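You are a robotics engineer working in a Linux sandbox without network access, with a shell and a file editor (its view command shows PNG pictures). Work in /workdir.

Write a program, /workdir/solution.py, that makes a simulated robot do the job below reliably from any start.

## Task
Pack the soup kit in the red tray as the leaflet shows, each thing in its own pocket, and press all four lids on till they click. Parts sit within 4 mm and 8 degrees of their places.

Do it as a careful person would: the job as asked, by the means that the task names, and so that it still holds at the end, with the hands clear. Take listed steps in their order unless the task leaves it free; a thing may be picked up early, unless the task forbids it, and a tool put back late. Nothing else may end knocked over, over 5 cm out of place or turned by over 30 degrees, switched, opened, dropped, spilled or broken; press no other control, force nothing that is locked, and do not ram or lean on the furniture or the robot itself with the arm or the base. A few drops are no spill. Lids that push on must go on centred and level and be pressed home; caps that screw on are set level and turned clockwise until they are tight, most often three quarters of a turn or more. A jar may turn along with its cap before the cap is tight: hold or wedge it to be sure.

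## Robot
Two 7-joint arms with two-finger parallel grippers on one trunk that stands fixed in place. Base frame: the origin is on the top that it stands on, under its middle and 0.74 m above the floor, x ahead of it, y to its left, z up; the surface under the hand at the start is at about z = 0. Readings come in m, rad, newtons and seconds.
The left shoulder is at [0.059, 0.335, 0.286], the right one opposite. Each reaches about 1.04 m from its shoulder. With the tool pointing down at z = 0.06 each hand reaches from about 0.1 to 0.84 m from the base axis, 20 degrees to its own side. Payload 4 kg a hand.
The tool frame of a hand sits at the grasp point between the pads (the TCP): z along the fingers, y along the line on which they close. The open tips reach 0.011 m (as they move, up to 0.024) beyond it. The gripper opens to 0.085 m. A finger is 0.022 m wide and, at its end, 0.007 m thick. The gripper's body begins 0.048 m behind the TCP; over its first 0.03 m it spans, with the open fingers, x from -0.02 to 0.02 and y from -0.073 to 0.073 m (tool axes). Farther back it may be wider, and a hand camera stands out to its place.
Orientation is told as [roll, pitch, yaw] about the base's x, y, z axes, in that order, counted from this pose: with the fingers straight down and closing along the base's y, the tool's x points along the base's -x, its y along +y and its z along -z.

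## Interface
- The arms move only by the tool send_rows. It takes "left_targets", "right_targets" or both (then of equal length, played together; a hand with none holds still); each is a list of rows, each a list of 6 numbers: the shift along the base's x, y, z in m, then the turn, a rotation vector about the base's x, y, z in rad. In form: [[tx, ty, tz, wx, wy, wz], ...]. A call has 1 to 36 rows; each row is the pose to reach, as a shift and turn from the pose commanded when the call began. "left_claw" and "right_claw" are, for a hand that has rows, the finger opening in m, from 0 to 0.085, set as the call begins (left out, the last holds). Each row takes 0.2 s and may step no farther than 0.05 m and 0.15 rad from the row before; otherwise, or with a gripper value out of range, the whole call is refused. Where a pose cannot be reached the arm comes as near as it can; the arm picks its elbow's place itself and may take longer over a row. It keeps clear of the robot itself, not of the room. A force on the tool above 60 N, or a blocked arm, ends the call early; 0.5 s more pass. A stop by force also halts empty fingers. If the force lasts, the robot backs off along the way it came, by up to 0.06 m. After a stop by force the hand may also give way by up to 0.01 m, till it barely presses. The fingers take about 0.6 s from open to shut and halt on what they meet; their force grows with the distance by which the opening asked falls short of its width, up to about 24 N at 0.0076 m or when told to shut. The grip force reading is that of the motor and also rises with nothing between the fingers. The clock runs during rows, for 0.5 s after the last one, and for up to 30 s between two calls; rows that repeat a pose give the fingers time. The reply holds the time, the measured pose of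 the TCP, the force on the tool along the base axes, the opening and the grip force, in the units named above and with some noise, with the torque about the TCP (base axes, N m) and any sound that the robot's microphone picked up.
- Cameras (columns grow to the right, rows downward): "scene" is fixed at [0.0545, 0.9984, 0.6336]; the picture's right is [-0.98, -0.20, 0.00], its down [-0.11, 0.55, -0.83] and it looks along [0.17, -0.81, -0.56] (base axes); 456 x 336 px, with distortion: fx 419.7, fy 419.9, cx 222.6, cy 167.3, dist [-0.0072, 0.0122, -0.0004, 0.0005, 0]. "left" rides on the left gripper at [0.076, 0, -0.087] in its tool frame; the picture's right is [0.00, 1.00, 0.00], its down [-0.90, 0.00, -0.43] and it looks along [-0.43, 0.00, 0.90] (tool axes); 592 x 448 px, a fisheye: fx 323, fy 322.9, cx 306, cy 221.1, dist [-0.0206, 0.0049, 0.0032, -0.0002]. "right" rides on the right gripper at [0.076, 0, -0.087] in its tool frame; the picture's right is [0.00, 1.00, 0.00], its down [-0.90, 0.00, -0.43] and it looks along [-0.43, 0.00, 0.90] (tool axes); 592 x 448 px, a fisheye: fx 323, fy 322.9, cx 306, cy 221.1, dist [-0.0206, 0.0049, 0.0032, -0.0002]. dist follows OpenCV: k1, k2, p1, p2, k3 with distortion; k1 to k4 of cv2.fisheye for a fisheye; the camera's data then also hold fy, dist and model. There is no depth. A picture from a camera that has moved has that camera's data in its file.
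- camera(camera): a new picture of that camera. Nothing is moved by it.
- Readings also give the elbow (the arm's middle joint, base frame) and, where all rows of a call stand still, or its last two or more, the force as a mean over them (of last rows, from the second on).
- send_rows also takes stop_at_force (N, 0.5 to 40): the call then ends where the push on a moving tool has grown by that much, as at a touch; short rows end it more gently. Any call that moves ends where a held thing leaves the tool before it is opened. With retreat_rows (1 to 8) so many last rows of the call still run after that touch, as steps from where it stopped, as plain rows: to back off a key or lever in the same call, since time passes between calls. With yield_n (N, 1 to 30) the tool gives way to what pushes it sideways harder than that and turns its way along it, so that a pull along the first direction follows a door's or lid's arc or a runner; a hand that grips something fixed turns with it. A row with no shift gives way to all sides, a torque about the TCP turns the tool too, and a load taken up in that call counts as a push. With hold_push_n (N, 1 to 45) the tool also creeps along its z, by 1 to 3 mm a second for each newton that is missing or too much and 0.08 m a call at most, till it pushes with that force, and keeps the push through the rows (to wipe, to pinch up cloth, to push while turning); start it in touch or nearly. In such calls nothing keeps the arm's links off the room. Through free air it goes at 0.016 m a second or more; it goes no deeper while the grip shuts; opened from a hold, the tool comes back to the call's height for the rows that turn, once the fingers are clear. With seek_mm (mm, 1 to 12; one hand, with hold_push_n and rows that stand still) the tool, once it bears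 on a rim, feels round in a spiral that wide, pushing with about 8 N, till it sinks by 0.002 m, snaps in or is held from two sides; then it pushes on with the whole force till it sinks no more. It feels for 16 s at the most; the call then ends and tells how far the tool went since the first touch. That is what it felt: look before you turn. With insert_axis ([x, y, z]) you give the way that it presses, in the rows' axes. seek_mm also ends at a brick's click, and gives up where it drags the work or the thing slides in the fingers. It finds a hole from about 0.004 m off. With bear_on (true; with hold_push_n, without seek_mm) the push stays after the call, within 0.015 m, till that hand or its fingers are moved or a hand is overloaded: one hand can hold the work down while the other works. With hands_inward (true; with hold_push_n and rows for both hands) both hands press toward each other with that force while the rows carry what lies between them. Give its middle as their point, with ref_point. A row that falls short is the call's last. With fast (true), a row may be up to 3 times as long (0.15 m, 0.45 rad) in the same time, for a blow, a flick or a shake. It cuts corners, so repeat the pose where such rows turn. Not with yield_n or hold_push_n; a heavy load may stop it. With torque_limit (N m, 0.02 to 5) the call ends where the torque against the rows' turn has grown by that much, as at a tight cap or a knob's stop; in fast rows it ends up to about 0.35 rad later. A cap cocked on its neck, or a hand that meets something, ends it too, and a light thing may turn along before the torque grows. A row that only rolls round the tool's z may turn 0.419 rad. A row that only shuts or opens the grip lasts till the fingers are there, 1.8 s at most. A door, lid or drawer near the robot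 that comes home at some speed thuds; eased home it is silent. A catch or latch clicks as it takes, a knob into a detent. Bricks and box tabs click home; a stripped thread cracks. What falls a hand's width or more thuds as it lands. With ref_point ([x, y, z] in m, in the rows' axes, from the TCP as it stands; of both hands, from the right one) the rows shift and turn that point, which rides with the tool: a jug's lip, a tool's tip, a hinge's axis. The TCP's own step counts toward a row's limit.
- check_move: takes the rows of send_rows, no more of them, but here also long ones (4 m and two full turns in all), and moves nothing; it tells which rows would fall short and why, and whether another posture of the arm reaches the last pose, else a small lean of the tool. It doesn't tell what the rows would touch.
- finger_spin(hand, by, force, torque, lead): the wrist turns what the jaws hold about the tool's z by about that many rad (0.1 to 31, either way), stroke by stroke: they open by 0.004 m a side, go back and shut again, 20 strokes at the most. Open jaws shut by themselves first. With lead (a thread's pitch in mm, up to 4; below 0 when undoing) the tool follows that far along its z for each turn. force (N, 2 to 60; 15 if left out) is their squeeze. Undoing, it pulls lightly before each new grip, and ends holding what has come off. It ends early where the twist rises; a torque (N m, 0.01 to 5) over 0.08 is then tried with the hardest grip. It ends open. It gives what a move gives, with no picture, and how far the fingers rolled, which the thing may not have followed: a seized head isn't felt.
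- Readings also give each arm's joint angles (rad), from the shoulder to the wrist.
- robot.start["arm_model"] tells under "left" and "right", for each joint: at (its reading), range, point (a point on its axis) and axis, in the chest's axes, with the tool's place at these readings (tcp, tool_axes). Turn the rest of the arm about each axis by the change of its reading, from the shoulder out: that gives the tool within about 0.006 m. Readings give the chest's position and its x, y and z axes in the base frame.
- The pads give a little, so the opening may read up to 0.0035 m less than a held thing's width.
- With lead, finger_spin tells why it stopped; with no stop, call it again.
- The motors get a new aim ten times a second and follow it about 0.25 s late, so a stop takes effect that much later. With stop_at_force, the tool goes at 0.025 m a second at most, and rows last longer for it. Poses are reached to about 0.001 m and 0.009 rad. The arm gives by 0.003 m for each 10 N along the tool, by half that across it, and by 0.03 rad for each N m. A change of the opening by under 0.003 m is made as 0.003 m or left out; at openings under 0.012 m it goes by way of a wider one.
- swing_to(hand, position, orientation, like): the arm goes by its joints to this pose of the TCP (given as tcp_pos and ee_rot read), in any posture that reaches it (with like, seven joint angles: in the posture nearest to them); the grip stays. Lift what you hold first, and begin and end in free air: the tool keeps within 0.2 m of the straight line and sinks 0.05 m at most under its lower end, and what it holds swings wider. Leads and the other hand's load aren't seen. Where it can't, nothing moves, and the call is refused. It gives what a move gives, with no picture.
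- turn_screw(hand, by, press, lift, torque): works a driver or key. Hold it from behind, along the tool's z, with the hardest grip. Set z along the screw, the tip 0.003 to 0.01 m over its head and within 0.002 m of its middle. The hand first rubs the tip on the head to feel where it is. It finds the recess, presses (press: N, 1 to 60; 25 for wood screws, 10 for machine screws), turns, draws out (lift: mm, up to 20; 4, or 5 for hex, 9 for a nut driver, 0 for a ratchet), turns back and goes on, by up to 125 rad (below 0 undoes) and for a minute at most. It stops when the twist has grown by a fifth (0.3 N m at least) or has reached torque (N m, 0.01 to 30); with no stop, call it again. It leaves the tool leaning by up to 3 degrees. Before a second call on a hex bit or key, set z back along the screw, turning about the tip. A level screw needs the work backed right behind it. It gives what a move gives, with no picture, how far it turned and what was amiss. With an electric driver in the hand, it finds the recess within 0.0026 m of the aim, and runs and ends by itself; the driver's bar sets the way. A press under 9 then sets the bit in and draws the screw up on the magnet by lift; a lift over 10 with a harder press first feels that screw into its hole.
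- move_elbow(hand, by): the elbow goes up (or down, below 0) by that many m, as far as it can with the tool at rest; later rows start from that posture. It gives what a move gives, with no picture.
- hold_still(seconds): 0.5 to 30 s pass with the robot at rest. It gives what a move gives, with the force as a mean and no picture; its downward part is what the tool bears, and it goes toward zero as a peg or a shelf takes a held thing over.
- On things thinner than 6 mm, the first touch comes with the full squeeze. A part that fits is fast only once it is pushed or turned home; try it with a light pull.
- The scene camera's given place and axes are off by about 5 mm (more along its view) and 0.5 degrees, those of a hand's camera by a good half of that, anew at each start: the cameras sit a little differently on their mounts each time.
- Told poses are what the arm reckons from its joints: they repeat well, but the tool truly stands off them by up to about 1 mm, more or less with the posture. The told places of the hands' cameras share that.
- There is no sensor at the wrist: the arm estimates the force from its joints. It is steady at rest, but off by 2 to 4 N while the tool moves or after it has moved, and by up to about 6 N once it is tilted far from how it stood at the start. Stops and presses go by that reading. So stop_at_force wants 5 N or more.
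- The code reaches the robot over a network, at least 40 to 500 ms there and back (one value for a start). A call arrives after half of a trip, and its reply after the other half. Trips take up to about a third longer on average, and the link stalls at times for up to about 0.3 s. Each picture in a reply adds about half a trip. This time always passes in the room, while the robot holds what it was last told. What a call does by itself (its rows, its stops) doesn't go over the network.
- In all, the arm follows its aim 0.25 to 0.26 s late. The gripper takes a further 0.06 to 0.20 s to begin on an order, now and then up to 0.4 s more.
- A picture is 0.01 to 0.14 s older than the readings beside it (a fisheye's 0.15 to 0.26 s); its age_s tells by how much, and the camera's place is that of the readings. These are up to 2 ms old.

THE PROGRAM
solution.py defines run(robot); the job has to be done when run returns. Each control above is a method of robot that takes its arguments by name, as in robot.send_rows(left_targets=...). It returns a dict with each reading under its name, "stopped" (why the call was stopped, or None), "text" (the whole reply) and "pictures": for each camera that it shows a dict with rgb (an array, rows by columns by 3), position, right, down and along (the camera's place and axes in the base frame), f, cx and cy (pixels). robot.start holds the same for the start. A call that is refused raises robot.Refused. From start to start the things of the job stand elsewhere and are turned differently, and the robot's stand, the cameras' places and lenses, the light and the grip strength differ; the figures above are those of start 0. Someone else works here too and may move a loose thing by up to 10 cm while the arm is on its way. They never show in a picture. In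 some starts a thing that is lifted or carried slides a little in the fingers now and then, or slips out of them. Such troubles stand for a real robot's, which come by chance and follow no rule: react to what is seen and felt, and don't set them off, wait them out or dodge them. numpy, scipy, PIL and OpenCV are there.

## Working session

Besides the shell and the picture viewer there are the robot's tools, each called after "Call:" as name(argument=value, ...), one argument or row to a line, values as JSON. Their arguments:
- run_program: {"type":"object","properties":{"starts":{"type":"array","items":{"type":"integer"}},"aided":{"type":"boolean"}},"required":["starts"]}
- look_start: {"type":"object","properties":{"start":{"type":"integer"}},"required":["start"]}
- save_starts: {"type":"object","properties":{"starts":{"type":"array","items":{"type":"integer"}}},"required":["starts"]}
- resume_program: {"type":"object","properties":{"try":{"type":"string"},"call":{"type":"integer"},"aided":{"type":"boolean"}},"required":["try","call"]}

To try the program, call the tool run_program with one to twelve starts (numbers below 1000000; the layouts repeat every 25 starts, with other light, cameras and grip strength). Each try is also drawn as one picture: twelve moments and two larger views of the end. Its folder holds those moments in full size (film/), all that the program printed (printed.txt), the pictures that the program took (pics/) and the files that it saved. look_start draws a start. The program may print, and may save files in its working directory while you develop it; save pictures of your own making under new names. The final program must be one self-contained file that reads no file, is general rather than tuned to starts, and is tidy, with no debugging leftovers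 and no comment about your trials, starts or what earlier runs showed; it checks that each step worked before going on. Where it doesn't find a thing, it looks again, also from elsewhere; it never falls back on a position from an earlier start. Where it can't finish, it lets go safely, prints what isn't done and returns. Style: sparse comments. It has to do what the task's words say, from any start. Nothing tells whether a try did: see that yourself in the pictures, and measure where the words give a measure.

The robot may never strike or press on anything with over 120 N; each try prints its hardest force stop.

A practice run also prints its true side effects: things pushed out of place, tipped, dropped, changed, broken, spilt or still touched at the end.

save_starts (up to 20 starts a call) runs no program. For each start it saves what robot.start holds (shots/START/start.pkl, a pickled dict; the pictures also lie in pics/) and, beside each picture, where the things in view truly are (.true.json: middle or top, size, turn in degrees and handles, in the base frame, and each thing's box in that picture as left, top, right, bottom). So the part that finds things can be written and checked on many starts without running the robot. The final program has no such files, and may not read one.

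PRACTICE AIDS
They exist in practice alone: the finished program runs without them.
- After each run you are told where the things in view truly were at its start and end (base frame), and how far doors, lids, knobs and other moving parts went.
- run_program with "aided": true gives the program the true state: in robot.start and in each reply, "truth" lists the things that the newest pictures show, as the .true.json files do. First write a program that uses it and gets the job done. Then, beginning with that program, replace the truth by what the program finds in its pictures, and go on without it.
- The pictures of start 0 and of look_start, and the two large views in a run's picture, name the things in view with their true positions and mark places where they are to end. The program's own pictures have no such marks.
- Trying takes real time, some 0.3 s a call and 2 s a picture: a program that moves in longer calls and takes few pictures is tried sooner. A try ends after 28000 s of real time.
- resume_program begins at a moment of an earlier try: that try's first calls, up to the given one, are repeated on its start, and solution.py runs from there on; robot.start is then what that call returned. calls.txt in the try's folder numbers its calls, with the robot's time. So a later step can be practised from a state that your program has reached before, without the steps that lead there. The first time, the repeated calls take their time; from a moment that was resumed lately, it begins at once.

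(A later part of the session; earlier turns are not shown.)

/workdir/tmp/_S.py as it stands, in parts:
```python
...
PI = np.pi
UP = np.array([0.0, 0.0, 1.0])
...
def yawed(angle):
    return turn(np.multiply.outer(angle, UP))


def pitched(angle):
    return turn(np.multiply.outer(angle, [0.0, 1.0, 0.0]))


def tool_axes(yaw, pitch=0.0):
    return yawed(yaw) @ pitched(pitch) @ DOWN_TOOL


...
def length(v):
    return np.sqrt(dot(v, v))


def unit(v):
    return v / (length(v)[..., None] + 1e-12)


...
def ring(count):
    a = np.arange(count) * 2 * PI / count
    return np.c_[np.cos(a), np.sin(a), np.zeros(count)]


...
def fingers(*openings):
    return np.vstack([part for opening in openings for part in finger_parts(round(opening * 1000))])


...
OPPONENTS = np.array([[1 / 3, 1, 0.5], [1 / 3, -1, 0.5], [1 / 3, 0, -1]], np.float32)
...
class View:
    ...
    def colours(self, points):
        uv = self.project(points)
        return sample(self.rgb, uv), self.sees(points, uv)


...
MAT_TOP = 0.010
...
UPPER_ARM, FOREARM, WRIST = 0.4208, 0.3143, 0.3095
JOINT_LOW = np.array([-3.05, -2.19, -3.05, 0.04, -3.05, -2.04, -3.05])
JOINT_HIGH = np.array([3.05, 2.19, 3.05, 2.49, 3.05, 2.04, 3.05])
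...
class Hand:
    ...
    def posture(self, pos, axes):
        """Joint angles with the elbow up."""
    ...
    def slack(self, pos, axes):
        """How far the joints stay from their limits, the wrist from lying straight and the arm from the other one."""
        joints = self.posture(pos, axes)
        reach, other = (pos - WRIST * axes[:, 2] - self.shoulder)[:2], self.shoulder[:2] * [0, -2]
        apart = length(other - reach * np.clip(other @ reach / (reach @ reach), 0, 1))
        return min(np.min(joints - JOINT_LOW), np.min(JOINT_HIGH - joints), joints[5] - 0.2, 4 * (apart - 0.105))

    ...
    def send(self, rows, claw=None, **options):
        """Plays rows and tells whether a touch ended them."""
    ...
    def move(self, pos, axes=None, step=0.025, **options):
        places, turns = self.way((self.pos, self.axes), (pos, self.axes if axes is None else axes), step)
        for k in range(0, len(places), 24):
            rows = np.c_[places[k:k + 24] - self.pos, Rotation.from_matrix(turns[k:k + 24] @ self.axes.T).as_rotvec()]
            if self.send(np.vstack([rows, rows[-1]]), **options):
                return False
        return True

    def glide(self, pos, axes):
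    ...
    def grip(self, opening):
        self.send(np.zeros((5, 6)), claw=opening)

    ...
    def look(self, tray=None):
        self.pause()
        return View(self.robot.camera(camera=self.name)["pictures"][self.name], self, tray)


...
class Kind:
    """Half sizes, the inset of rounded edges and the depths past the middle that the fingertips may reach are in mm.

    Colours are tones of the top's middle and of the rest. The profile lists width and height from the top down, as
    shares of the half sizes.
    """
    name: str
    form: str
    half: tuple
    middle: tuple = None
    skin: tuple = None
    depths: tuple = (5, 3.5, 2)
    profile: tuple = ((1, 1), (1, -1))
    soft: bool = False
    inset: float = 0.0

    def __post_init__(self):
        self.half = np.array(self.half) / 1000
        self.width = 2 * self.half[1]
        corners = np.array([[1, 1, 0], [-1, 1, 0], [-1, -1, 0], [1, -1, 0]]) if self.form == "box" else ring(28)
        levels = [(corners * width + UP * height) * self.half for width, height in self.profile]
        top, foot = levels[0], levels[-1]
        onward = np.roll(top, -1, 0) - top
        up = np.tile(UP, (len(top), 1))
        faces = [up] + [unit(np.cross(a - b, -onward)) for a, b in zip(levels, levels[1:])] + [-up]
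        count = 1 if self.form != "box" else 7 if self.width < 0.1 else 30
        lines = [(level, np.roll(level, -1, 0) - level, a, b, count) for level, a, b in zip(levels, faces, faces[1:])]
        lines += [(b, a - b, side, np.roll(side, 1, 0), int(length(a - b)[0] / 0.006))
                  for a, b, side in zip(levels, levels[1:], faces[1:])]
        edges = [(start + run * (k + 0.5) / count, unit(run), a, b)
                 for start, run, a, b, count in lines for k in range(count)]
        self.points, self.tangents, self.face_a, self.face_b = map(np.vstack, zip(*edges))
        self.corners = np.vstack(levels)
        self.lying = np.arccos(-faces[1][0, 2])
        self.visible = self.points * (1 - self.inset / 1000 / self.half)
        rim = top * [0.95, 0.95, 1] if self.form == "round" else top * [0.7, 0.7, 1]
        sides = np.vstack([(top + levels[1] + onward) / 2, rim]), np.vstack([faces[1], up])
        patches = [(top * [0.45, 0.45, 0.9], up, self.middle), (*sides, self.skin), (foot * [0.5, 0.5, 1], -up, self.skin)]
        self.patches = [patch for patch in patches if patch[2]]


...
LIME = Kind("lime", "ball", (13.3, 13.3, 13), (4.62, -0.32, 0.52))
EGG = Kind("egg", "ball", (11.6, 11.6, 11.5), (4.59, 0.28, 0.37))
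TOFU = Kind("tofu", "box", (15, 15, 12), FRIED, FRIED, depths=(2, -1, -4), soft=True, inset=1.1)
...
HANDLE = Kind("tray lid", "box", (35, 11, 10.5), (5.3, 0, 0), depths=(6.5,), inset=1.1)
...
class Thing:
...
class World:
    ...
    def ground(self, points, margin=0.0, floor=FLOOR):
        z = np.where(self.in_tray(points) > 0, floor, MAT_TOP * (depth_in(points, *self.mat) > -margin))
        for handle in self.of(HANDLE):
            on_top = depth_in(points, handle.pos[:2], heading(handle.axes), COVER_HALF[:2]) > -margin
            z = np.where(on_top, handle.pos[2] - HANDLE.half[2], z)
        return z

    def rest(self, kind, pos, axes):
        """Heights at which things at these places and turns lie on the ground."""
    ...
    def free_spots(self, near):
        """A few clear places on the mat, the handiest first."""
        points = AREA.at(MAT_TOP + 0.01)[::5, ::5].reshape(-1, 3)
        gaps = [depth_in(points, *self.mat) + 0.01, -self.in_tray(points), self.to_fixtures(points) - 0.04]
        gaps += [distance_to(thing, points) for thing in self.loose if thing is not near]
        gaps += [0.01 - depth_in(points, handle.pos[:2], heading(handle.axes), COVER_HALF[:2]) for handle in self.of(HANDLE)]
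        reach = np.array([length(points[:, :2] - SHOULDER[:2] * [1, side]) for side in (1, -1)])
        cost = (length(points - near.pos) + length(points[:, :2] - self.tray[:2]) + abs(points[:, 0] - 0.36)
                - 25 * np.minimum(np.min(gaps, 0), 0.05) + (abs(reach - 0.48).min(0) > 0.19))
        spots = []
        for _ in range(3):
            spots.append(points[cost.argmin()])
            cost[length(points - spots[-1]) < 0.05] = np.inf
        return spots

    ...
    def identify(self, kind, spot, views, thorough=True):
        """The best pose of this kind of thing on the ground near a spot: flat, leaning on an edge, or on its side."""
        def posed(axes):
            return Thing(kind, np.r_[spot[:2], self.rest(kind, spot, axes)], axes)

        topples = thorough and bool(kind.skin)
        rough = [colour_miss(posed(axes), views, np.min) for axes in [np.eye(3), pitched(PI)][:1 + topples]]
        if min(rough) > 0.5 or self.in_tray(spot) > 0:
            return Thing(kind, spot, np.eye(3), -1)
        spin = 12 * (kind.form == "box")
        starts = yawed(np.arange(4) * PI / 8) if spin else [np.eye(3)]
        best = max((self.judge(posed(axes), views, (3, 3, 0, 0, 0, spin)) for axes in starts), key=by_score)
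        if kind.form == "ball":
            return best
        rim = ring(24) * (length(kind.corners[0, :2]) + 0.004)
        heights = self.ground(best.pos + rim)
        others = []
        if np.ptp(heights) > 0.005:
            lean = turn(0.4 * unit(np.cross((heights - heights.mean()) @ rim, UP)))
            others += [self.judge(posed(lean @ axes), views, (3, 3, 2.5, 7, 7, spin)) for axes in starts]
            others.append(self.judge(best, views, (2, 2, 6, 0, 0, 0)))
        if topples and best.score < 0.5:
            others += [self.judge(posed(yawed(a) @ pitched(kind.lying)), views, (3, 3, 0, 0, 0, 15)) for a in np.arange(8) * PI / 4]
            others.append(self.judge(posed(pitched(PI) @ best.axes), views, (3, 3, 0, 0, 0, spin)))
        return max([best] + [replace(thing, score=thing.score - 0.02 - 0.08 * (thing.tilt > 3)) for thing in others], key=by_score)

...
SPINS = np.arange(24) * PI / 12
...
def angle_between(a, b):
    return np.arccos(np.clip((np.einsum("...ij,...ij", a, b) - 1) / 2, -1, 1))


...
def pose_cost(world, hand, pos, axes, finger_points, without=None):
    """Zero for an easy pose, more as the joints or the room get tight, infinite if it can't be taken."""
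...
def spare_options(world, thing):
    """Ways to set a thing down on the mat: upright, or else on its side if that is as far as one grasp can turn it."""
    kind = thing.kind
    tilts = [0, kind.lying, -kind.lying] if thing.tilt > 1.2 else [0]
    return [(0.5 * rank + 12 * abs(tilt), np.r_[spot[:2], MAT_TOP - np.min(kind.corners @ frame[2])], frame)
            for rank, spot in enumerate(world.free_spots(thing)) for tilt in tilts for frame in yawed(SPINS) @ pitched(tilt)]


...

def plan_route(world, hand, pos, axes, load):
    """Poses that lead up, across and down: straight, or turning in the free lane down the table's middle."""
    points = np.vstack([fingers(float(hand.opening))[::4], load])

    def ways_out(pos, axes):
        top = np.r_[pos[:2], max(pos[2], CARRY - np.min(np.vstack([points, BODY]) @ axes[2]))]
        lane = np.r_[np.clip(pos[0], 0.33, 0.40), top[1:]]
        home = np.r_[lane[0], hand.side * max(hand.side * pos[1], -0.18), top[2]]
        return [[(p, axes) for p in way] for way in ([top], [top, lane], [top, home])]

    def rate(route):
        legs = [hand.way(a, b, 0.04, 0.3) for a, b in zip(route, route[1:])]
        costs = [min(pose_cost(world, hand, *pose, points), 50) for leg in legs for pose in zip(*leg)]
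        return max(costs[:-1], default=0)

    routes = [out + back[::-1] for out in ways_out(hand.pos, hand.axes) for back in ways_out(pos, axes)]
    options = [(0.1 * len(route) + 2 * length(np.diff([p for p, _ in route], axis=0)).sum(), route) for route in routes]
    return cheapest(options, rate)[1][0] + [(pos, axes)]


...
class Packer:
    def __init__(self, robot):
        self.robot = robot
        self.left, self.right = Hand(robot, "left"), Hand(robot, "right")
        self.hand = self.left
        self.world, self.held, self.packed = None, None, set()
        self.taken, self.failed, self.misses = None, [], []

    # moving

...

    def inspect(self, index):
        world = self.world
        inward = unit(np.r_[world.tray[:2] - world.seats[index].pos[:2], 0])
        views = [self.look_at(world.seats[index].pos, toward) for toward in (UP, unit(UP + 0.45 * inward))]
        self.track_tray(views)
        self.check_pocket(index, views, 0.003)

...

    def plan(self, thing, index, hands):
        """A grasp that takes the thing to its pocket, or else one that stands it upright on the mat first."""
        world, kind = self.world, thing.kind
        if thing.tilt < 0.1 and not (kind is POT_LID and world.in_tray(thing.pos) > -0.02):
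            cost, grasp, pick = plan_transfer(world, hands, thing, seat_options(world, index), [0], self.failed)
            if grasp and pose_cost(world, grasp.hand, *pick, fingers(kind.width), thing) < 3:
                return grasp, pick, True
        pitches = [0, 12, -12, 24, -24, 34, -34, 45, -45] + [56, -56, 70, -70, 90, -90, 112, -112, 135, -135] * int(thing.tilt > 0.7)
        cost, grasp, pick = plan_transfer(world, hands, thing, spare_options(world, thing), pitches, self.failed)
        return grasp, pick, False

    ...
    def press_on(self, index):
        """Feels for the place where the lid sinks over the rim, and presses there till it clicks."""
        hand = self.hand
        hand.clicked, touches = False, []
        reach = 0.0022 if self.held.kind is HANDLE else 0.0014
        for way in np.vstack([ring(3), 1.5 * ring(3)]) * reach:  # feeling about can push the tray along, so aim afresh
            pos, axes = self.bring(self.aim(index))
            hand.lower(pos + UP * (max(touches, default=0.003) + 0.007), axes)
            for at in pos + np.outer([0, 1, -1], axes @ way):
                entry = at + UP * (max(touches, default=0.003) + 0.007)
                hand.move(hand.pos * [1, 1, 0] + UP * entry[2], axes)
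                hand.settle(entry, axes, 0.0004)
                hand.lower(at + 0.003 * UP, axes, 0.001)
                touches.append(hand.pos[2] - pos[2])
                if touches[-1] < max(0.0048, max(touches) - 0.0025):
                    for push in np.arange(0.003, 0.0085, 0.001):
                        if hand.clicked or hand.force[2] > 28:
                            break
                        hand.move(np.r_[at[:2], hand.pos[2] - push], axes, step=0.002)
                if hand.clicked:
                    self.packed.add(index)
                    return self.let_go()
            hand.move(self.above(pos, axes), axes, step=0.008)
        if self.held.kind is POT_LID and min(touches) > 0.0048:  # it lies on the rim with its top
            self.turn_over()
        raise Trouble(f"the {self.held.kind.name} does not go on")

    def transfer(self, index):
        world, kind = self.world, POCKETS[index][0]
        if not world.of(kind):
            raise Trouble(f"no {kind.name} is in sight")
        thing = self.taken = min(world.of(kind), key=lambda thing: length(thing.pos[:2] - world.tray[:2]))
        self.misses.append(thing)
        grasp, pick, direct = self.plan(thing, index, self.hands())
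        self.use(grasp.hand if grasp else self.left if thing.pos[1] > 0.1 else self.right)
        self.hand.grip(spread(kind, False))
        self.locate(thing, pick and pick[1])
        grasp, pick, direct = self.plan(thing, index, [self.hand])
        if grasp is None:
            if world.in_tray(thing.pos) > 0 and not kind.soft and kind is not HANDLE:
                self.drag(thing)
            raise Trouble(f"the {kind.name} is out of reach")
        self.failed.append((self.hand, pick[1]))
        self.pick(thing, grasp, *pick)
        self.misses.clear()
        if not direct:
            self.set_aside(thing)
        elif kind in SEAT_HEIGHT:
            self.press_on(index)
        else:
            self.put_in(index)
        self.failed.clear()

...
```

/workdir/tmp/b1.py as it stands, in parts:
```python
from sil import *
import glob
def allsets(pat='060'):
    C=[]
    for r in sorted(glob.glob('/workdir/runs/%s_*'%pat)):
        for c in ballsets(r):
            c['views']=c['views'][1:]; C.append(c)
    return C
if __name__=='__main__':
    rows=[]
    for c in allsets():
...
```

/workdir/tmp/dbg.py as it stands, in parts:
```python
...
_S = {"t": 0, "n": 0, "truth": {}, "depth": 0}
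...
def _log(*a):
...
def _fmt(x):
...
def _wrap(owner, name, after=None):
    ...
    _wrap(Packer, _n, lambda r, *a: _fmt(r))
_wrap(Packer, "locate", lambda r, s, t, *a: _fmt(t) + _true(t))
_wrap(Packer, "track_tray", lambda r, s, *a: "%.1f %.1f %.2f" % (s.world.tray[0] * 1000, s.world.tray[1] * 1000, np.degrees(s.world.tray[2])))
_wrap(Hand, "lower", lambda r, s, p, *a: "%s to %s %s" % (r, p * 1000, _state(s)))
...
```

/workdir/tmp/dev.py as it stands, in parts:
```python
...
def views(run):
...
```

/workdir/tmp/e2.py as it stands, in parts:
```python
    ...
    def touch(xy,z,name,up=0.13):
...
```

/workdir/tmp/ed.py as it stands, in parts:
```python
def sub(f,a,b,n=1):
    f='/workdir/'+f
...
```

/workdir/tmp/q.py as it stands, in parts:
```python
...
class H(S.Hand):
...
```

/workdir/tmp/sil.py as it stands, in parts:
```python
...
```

View /workdir/tmp/o.png

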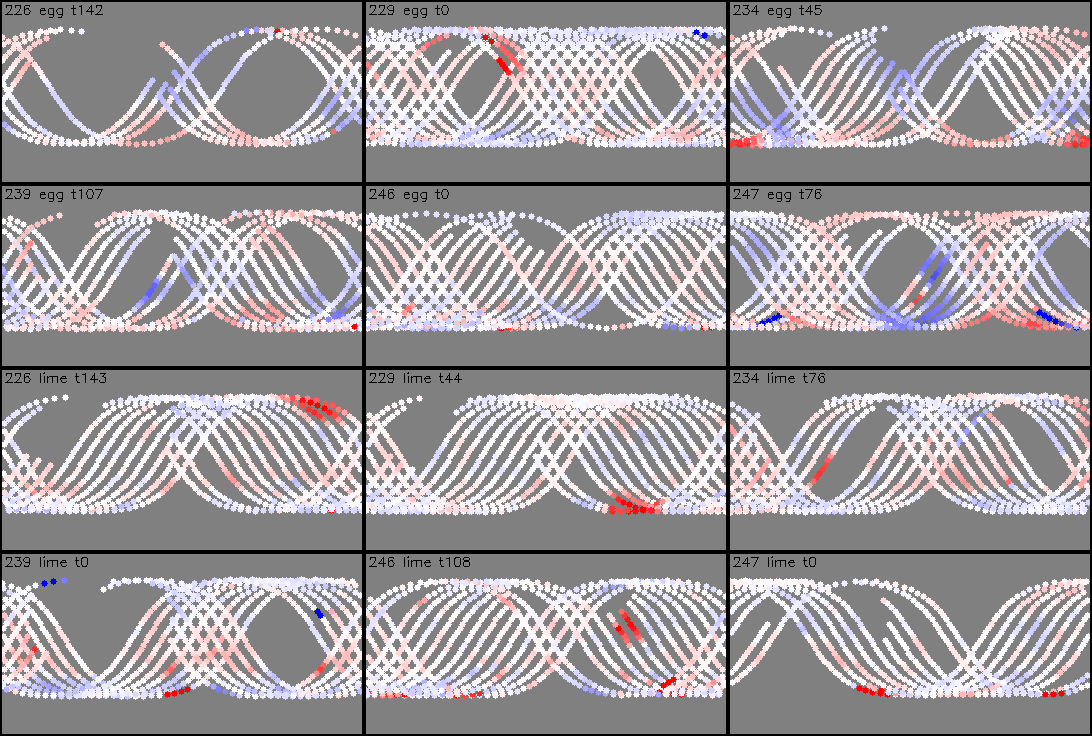

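```bash
cd /workdir; tail -5 runs/060_start246/texts.txt | cut -c1-700; grep -l "REFUSED" runs/*/log.txt; grep -h -o "fell short[^']*\|falls short[^']*\|could not[^']*" runs/059*/texts.txt | cut -c1-80 | sort | uniq -c | sort -rn | head; cat runs/059*/texts.txt | cut -d' ' -f2- | sed 's/[0-9.-]\+/N/g' | cut -c1-160 | sort | uniq -c | sort -rn | head -20; tail -2 runs/060_start246/views.jsonl | cut -c1-420
```

```text
245 send_rows ['left hand out of reach, approached as far as the arm can: row 22 (row 22: joint 7 at its end (1 is at the shoulder); short by 0.002 m and 0.052 rad)']
runs/044_start13/log.txt
runs/060_start246/log.txt
     42 send_rows ["stopped in row N (left hand): the force on the tool changed by as much as was asked; the commanded pose now lies on the row's line, as far along as 
     24 send_rows ['heard: snap']
      8 send_rows ['right hand out of reach, approached as far as the arm can: row N (row N: joint N at its end (N is at the shoulder); short by N m and N rad)']
      3 send_rows ["stopped in row N (right hand): the force on the tool changed by as much as was asked; the commanded pose now lies on the row's line, as far along as
{"n": 239, "hand": "left", "pos": [0.4418, 0.4823, 0.0366], "axes": [[0.6554831669836865, -0.7072442931458977, -0.2648534077817307], [-0.6557381866801831, -0.7069692424798686, 0.2649564506042938], [-0.37463215068974165, 0.0, -0.927173528348161]], "opening": 0.0853, "gain": [1.0141374203756865, 1.0701259830208778, 1.1423212606056732], "mount": [-0.0013952803439989335, 0.002351739871958644, -0.0036015857362840277, -0.0
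{"n": 244, "hand": "left", "pos": [0.4344, 0.4823, 0.0363], "axes": [[-0.46251126256914604, -0.8659853565814118, 0.19013861833741058], [-0.8044380639993322, 0.5000478341461713, 0.3206736109422314], [-0.37277705560522484, -0.004639585357355924, -0.9279093388160349]], "opening": 0.0853, "gain": [1.071220543675348, 1.0841051616414428, 1.1913420647902226], "mount": [-0.0013952803439989335, 0.002351739871958644, -0.003601
```

```bash
cd /workdir; grep "out of reach" runs/059*/texts.txt | cut -c1-230; grep -B3 -A2 REFUSED runs/044_start13/log.txt | cut -c1-200
```

```text
runs/059_start203/texts.txt:543 send_rows ['right hand out of reach, approached as far as the arm can: row 1 (row 1: joint 4 at its end (1 is at the shoulder); short by 0.004 m and 0.017 rad)']
runs/059_start203/texts.txt:545 send_rows ['right hand out of reach, approached as far as the arm can: row 1 (row 1: joint 4 at its end (1 is at the shoulder); short by 0.004 m and 0.017 rad)']
runs/059_start203/texts.txt:547 send_rows ['right hand out of reach, approached as far as the arm can: row 1 (row 1: joint 4 at its end (1 is at the shoulder); short by 0.003 m and 0.017 rad)']
runs/059_start203/texts.txt:560 send_rows ['right hand out of reach, approached as far as the arm can: row 7 (row 7: joint 4 at its end (1 is at the shoulder); short by 0.008 m and 0.0 rad)']
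runs/059_start208/texts.txt:652 send_rows ['right hand out of reach, approached as far as the arm can: row 1 (row 1: joint 4 at its end (1 is at the shoulder); short by 0.003 m and 0.017 rad)']
runs/059_start215/texts.txt:410 send_rows ['right hand out of reach, approached as far as the arm can: row 1 (row 1: joint 4 at its end (1 is at the shoulder); short by 0.003 m and 0.017 rad)']
runs/059_start215/texts.txt:414 send_rows ['right hand out of reach, approached as far as the arm can: row 1 (row 1: joint 4 at its end (1 is at the shoulder); short by 0.004 m and 0.017 rad)']
runs/059_start222/texts.txt:544 send_rows ['right hand out of reach, approached as far as the arm can: row 1 (row 1: joint 4 at its end (1 is at the shoulder); short by 0.003 m and 0.017 rad)']
 333  712.9    lower False to [434.9  89.5  59.4] at [435.3  89.5  61.9] ax(yaw -135 slant 0) F [ 0.6 -1.9  3.2] open 44.9/40.3N 
 334  714.6    turn_over
 338  725.6     grip 58.0 -> at [329.7 540.1 299.3] ax(yaw -90 slant 6) F [-1.4  0.4 -0.7] open 58.4/0.0N 
 339  725.6     REFUSED swing_to it found no way there; nothing moved
 339  725.6  PRINT Trouble: it found no way there; nothing moved
 339  725.6  recover
```

```bash
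cd /workdir; awk '$1>=535 && $1<=575' runs/059_start203/log.txt | cut -c1-200; python3 - <<'E'
import json,sys
sys.path.insert(0,'/workdir/tmp')
from q import *
for l in open('/workdir/runs/059_start203/views.jsonl'):
    m=json.loads(l)
    if 535<m['n']<575: h=H(m['hand']); print(m['n'],m['pos'],h.posture(np.array(m['pos']),np.array(m['axes'])),h.slack(np.array(m['pos']),np.array(m['axes'])))
E
```

```text
 535 1009.5  transfer 8
 535 1009.5   plan [<right off [ 3.  0. 19.] pitch 0>, [[359.2 337.1  43. ], ax(yaw -105 slant 0)], True] 
 535 1009.5   use right
 536 1011.7   grip 40.4 -> at [361.8 332.7  88.1] ax(yaw -75 slant 24) F [ 0.6 -0.1 -1.6] open 40.8/0.0N 
 539 1015.1   locate <white ball [360.3 339.4  23. ] tilt 0 yaw 0 s0.82> 
 539 1015.1   plan [<right off [ 3.  0. 19.] pitch 0>, [[359.5 336.5  42. ], ax(yaw -105 slant 0)], True] 
 539 1015.1   pick <white ball [360.3 339.4  23. ] tilt 0 yaw 0 s0.82> <right off [ 3.  0. 19.] pitch 0> [359.5 336.5  42. ] ax(yaw -105 slant 0)
 540 1017.1    grip 40.4 -> at [340.5 266.7 107.7] ax(yaw -105 slant 0) F [-1.2 -0.5 -0.5] open 40.8/0.1N 
 548 1027.0    settle err [-0.5 -1.5 -0.4] 
 550 1027.8    fit in pick <white ball [360.3 339.8  23. ] tilt 0 yaw 0 s0.81> moved [-0.   0.4  0. ] colour 0.00 
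 551 1033.5    lower True to [359.5 336.5  42. ] at [359.4 337.8  42.5] ax(yaw -105 slant 0) F [ 0.4 -0.4 -0.6] open 40.8/0.2N 
 552 1034.5    settle err [0.5 0.6 0. ] 
 553 1036.3    grip 30.4 -> at [360.  337.1  42.1] ax(yaw -105 slant 0) F [ 0.6 -0.2 -0.5] open 30.8/0.1N 
 554 1037.8    grip 28.6 -> at [360.  337.1  42.1] ax(yaw -105 slant 0) F [ 0.5 -0.3 -0.5] open 27.9/0.3N 
 557 1041.2    grip 25.3 -> at [359.9 337.1  42.1] ax(yaw -105 slant 0) F [ 0.5 -0.4 -0.6] open 27.6/6.3N 
 560 1044.9   put_in 8
 566 1053.3    fit in check_hold <white ball [417.9 137.6  93.4] tilt 0 yaw -30 s0.46> moved [0. 0. 0.] colour 0.05 
 566 1053.3    track_tray 384.5 173.3 0.19 
 570 1058.6     settle err [ 0.1 -0.3 -0.5] 
 570 1058.6    bring [[326.6 171.9  46.2], ax(yaw -30 slant 0)] 
 571 1063.2    lower True to [326.6 171.9  56.2] at [325.9 172.   56.6] ax(yaw -30 slant 0) F [0.4 0.6 0. ] open 27.6/6.4N 
 574 1066.1    settle err [-0.3  0.1 -0.7] 
 575 1068.3    lower True to [326.6 171.9  46.2] at [326.5 171.6  46.4] ax(yaw -30 slant 0) F [ 0.4 -0.6 -0.7] open 27.2/6.3N 
 575 1068.3    let_go
539 [0.3405, 0.2667, 0.1077] [ 1.13  1.01  0.    0.85 -0.    1.27  0.18] 0.7061396380761995
550 [0.3591, 0.335, 0.0846] [ 1.15  1.42  0.    0.   -0.    1.71  0.16] -0.04
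566 [0.42, 0.1364, 0.1125] [0.91 0.83 0.   1.22 0.   1.09 1.7 ] 0.8874852860390596
```

```bash
cd /workdir/tmp; cat ed.py; cat plan.py | head -60; cat > e1.py <<'E'
from ed import *
sub(B,'''        return min(np.min(joints - JOINT_LOW), np.min(JOINT_HIGH - joints), joints[5] - 0.2, 4 * (apart - 0.105))''',
'''        return min(np.min(joints - JOINT_LOW), np.min(JOINT_HIGH - joints), joints[5] - 0.2, 4 * (apart - 0.105))''')
sub(B,'JOINT_LOW = np.array([-3.05, -2.19, -3.05, 0.04,','JOINT_LOW = np.array([-3.05, -2.19, -3.05, 0.26,')
sub(B,'''        places, turns = self.way((self.pos, self.axes), (pos, self.axes if axes is None else axes), step)
        for k in range(0, len(places), 24):
            rows = np.c_[places[k:k + 24] - self.pos, Rotation.from_matrix(turns[k:k + 24] @ self.axes.T).as_rotvec()]
            if self.send(np.vstack([rows, rows[-1]]), **options):
                return False
        return True
''','''        """Goes to a pose and tells whether it got through without a touch."""
        end = pos, self.axes if axes is None else axes
        for _ in range(8):
            places, turns = self.way((self.pos, self.axes), end, step)
            rows = np.c_[places[:24] - self.pos, Rotation.from_matrix(turns[:24] @ self.axes.T).as_rotvec()]
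            touched = self.send(np.vstack([rows, rows[-1]]), **options)
            if touched or len(places) <= 24:
                break
        return not touched
''')
sub(C,'''    inset: float = 0.0

''','''    inset: float = 0.0
    stretch: float = 0.0

''')
sub(C,'''        self.lying = np.arccos(-faces[1][0, 2])
''','''        self.rests = np.radians([44, 76, 108, 143]) if self.form == "ball" else np.arccos(-faces[1][:1, 2])
''')
sub(C,'''    shares of the half sizes.
''','''    shares of the half sizes. Stretch is how much longer than wide a ball is; rests are the tilts at which a thing lies
    when it doesn't stand on its foot.
''')
sub(C,'(4.59, 0.28, 0.37))','(4.59, 0.28, 0.37), stretch=0.04)')
open(C,'a').write('''

CIRCLE = ring(72) + UP
FOOT = np.radians(25)
RIPPLE = 0.00025


def fit_circle(radii, clear):
    """Shift and radius of the circle that follows most of the clear radii, and how badly it does."""
    weight = clear * np.ones(radii.shape)
    for _ in range(6):
        normal = np.einsum("...i,ia,ib->...ab", weight + 1e-6, CIRCLE, CIRCLE)
        circle = np.linalg.solve(normal, (weight * radii @ CIRCLE)[..., None])[..., 0]
        misses = 1 + ((radii - circle @ CIRCLE.T) / RIPPLE) ** 2
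        weight = clear / misses
    return circle, np.log(misses) @ clear


def ball_outline(ball, view):
    """Directions all round a ball's outline, its radius in each, and which of them are clear of glare."""
    ray = unit(ball.pos - view.pos)
    plane = np.array([unit(np.cross(ray, UP)), unit(np.cross(ray, np.cross(ray, UP)))])
    pos, out, steps = ball.pos, CIRCLE[:, :2] @ plane, ball.kind.half[0] + np.arange(-30, 26) / 10000
    for _ in range(3):
        rgb = view.colours(pos + steps[:, None] * out[:, None])[0]
        rgb = (np.roll(rgb, 1, 0) + 2 * rgb + np.roll(rgb, -1, 0)) / 4
        change = length((rgb[:, 6:] - rgb[:, :-6]) @ OPPONENTS * [0.25, 1, 1])
        near = abs(np.arange(change.shape[1]) - change.argmax(1)[:, None]) < 10
        weight = near * np.maximum(change - 0.6 * change.max(1, keepdims=True), 1e-9)
        radii = weight @ steps[3:-3] / weight.sum(1)
        white = rgb.min(2)
        clear = ~maximum_filter(white[:, 10:35].max(1) > 1.3 * np.percentile(white[:, -1], 75), 11, mode="wrap")
        pos = pos + fit_circle(radii, clear)[0][:2] @ plane
    return out, radii, clear


def stance(ball, views):
    """The axes of a ball, from the notch that its flat foot leaves in the outlines unless it stands on it."""
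    kind, radius = ball.kind, ball.kind.half[0]
    frames = np.vstack([[np.eye(3)]] + [yawed(np.arange(72) * PI / 36) @ pitched(tilt) for tilt in kind.rests])
    feet, costs = -frames[:, :, 2], 0
    for view in views:
        out, radii, clear = ball_outline(ball, view)
        back, along = view.pos - ball.pos, feet @ out.T
        facing = np.arcsin(feet @ unit(back))[:, None]
        off = np.minimum(abs(facing - radius / length(back)), FOOT - 1e-3)
        share = np.arccos(np.clip(along / np.cos(facing), -1, 1)) / np.arccos(np.cos(FOOT) / np.cos(off))
        notch = (1 - np.cos(FOOT - off)) * np.maximum(1 - share ** 2, 0)
        costs = costs + fit_circle(radii - radius * (kind.stretch * along ** 2 - notch), clear)[1]
    return frames[costs.argmin() if costs.min() < costs[0] - 10 else 0]
''')
sub(D,'pitched(kind.lying)','pitched(kind.rests[0])')
sub(D,'- 25 * np.minimum(np.min(gaps, 0), 0.05)','- 25 * np.minimum(np.min(gaps, 0), 0.07)')
sub(E,'''    tilts = [0, kind.lying, -kind.lying] if thing.tilt > 1.2 else [0]
    return [(0.5 * rank + 12 * abs(tilt), np.r_[spot[:2], MAT_TOP - np.min(kind.corners @ frame[2])], frame)
''','''    tilts = [0] + [sign * tilt for tilt in kind.rests if tilt < thing.tilt + 0.4 for sign in (1, -1)]
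    return [(0.5 * rank + 12 * abs(tilt), np.r_[spot[:2], world.rest(kind, spot, frame)], frame)
''')
sub(E,'''def plan_route(''','''def plan_orbit(world, hand, ball):
    """Poses in the wrist's order that show a ball from all round, close and low; none unless it lies free on the mat."""
    poses = [(ball.pos + axes @ [0.02, 0, -0.01], axes) for axes in yawed(SPINS) @ tool_axes(0, -0.15)]
    poses = [pose for pose in poses if pose_cost(world, hand, *pose, fingers(0.085)) < 4]
    free = len(poses) >= 21 and (world.ground(ball.pos + ring(8) * 0.025) == MAT_TOP).all()
    return sorted(poses, key=lambda pose: hand.posture(*pose)[6]) if free else []


def plan_route(''')
sub(F,'''        self.taken, self.failed, self.misses = None, [], []
''','''        self.taken, self.failed, self.misses = None, [], []
        self.stance_checks = {LIME: 6, EGG: 6}
''')
sub(F,'''    def inspect(self, index):''','''    def check_stance(self, ball):
        """Finds how the lime or the egg lies, and tells whether that could be seen."""
        hand, views = self.hand, []
        self.stance_checks[ball.kind] -= 1
        for pos, axes in plan_orbit(self.world, hand, ball):
            if not views:
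                hand.grip(0.085)
            (hand.move if views and angle_between(axes, hand.axes) < 0.3 else self.travel)(pos, axes)
            views.append(hand.look(self.world.tray))
        if views:
            ball.axes = stance(ball, views)
        return bool(views)

    def inspect(self, index):''')
sub(F,'''    def plan(self, thing, index, hands):''','''    def plan(self, thing, index, hands, known=True):''')
sub(F,'''        if thing.tilt < 0.1 and not (''','''        if known and thing.tilt < 0.1 and not (''')
sub(F,'''        grasp, pick, direct = self.plan(thing, index, self.hands())
''','''        doubtful = self.stance_checks.get(kind)
        hands = [hand for hand in self.hands() if doubtful and plan_orbit(world, hand, thing)]
        grasp, pick, direct = self.plan(thing, index, hands or self.hands())
''')
sub(F,'''self.plan(thing, index, [self.hand])''','''self.plan(thing, index, [self.hand], not doubtful or self.check_stance(thing))''')
sub(F,'''        reach = 0.0022 if self.held.kind is HANDLE else 0.0014
        for way in np.vstack([ring(3), 1.5 * ring(3)]) * reach:  # feeling about can push the tray along, so aim afresh
''','''        step = 0.0022 if self.held.kind is HANDLE else 0.0015
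        ways = np.vstack([ring(3), 1.7 * ring(3) @ yawed(PI / 6), 2 * ring(3)])
        for k, way in enumerate(step * ways):  # feeling about can push the tray along, so aim afresh
''')
sub(F,'''np.outer([0, 1, -1], axes @ way)''','''np.outer([0, 1, -1] if k < 3 else [1, -1], axes @ way)''')
sub(G,'''_wrap(Packer, "locate",''','''_wrap(Packer, "check_stance", lambda r, s, t: "%s %s az %.0f" % (r, _fmt(t), np.degrees(np.arctan2(t.axes[1, 2], t.axes[0, 2]))) + _tilt(t))
def _tilt(t):
    o = [o for o in _S.get("all") or [] if length(np.array(o["centre"]) - t.pos) < 0.01]
    return " TRUE TILT %s" % o[0]["tilt"] if o else ""
_stance0 = stance
def stance(ball, views):
    _log("BALL", ball.kind.name, ball.pos.round(5).tolist(), "views", len(views))
    return _stance0(ball, views)
_wrap(Packer, "locate",''')
sub(G,'''_wrap(Packer, "track_tray",''','''_wrap(Packer, "check_pocket", lambda r, s, *a: _fmt(r) + _tilt(r))
_wrap(Packer, "track_tray",''')
E
python3 e1.py; cat > b7.py <<'E'
from b1 import *
import time
for c in sorted(allsets(),key=lambda c:c['name']):
    t=time.time();ax=S.stance(S.Thing(c['kind'],c['pos'],np.eye(3)),c['views'])
    print(c['run'],c['name'],c['tilt'],'->',np.degrees([np.arccos(ax[2,2]),np.arctan2(ax[1,2],ax[0,2])%(2*np.pi)]),'%.1f'%(time.time()-t))
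E
python3 b7.py
```

```text
def sub(f,a,b,n=1):
    f='/workdir/'+f
    s=open(f).read(); assert s.count(a)>=1,(f,a); open(f,'w').write(s.replace(a,b) if n==0 else s.replace(a,b,n))
A,B,C,D,E,F=('src/%s.py'%n for n in 'a_base b_hand c_things d_world e_plan f_job'.split());G='tmp/dbg.py'
from q import *
import time
class Rob:
    start={'text':''}
    for n,p in (('left',[.33,.54,.3]),('right',[.4,-.4,.3])):
        start.update({f'{n}_tcp_pos':p,f'{n}_ee_rot':[0,0,-np.pi/2 if n=='left' else np.pi],f'{n}_force':[0,0,0],f'{n}_joint angles':[0]*7,f'{n}_opening':.05,f'{n}_finger_force':0})
def load(s):
    P=S.Packer(Rob);W=load_world(f'/workdir/tmp/world{s}.pkl');W.packed=P.packed;P.world=W;return P,W
deg=lambda a:int(round(np.degrees(a)))
if __name__=='__main__':
  verbose=sys.argv[1]=='v'
  for s in map(int,sys.argv[2:]):
    P,W=load(s);print('start',s)
    for i in range(19):
        kind=S.POCKETS[i][0];th=min(W.of(kind),key=lambda t:S.length(t.pos[:2]-W.tray[:2]))
        for k in range(3):
            t0=time.time()
            try: g,pick,direct=P.plan(th,i,P.hands())
            except S.Trouble as e: print('  FAIL',i,e,th.pos,deg(th.tilt));W.loose.remove(th);break
            P.hand=h=g.hand
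            pc=S.pose_cost(W,h,*pick,S.fingers(S.spread(kind,False)),th)
            lp=S.plan_look(W,h,th.pos,S.UP,pick[1],S.NOTHING);cam=lp[0]+lp[1]@S.CAMERA_AT
            W.loose.remove(th)
            c,put=S.plan_put(W,g,S.seat_options(W,i) if direct else S.spare_options(W,th),pick[1])
            mid=put[0]+put[1]@g.offset
            h.pos,h.axes=put[0]+S.UP*.04,put[1]
            if verbose or pc>1.5 or time.time()-t0>8 or not direct and th.tilt<.1 or S.slant(pick[1])>.3: print('  %2d %-10s'%(i,kind.name),(th.pos[:2]*1000).round(),'tilt',deg(th.tilt),h.name[0],'slant',deg(S.slant(pick[1])),'pc %.1f'%pc,'look',deg(np.arccos(S.unit(cam-th.pos)[2])),deg(S.angle_between(lp[1],pick[1])),'off',(g.offset*1000).round()[::2],'|','put' if direct else 'STAGE',((mid-(W.seats[i].pos if direct else 0))*1000).round(1),'yaw',deg(S.heading(put[1]@S.DOWN_TOOL)),'slant',deg(S.slant(put[1])),'c %.1f'%c,'t %.1f'%(time.time()-t0))
            if direct: break
            th=S.Thing(kind,mid-S.UP*.001,put[1]@g.axes.T);W.loose.append(th)
        P.packed.add(i)Traceback (most recent call last):
  File "/workdir/tmp/e1.py", line 35, in <module>
    open(C,'a').write('''
    ~~~~^^^^^^^
FileNotFoundError: [Errno 2] No such file or directory: 'src/c_things.py'
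Traceback (most recent call last):
  File "/workdir/tmp/b7.py", line 4, in <module>
    t=time.time();ax=S.stance(S.Thing(c['kind'],c['pos'],np.eye(3)),c['views'])
                     ^^^^^^^^
AttributeError: module 'S' has no attribute 'stance'
```

```bash
cd /workdir/tmp; cp src_v7/* ../src/; sed -i "s#open(C,'a')#open('/workdir/'+C,'a')#" e1.py; python3 e1.py && python3 b7.py; ls world*.pkl | tr '\n' ' '
```

```text
226 egg 142 -> [ 44. 185.] 0.1
229 egg 0 -> [0. 0.] 0.2
234 egg 45 -> [ 44. 185.] 0.1
239 egg 107 -> [108. 345.] 0.1
246 egg 0 -> [0. 0.] 0.1
247 egg 76 -> [76.  5.] 0.1
226 lime 143 -> [143. 135.] 0.1
229 lime 44 -> [44. 85.] 0.1
234 lime 76 -> [ 76. 275.] 0.1
239 lime 0 -> [0. 0.] 0.1
246 lime 108 -> [108.  80.] 0.1
247 lime 0 -> [0. 0.] 0.1
world0.pkl world10.pkl world17.pkl world18.pkl world2.pkl world21.pkl world22.pkl world27.pkl world33.pkl world38.pkl world44.pkl world47.pkl world49.pkl world5.pkl world8.pkl world9.pkl 
```

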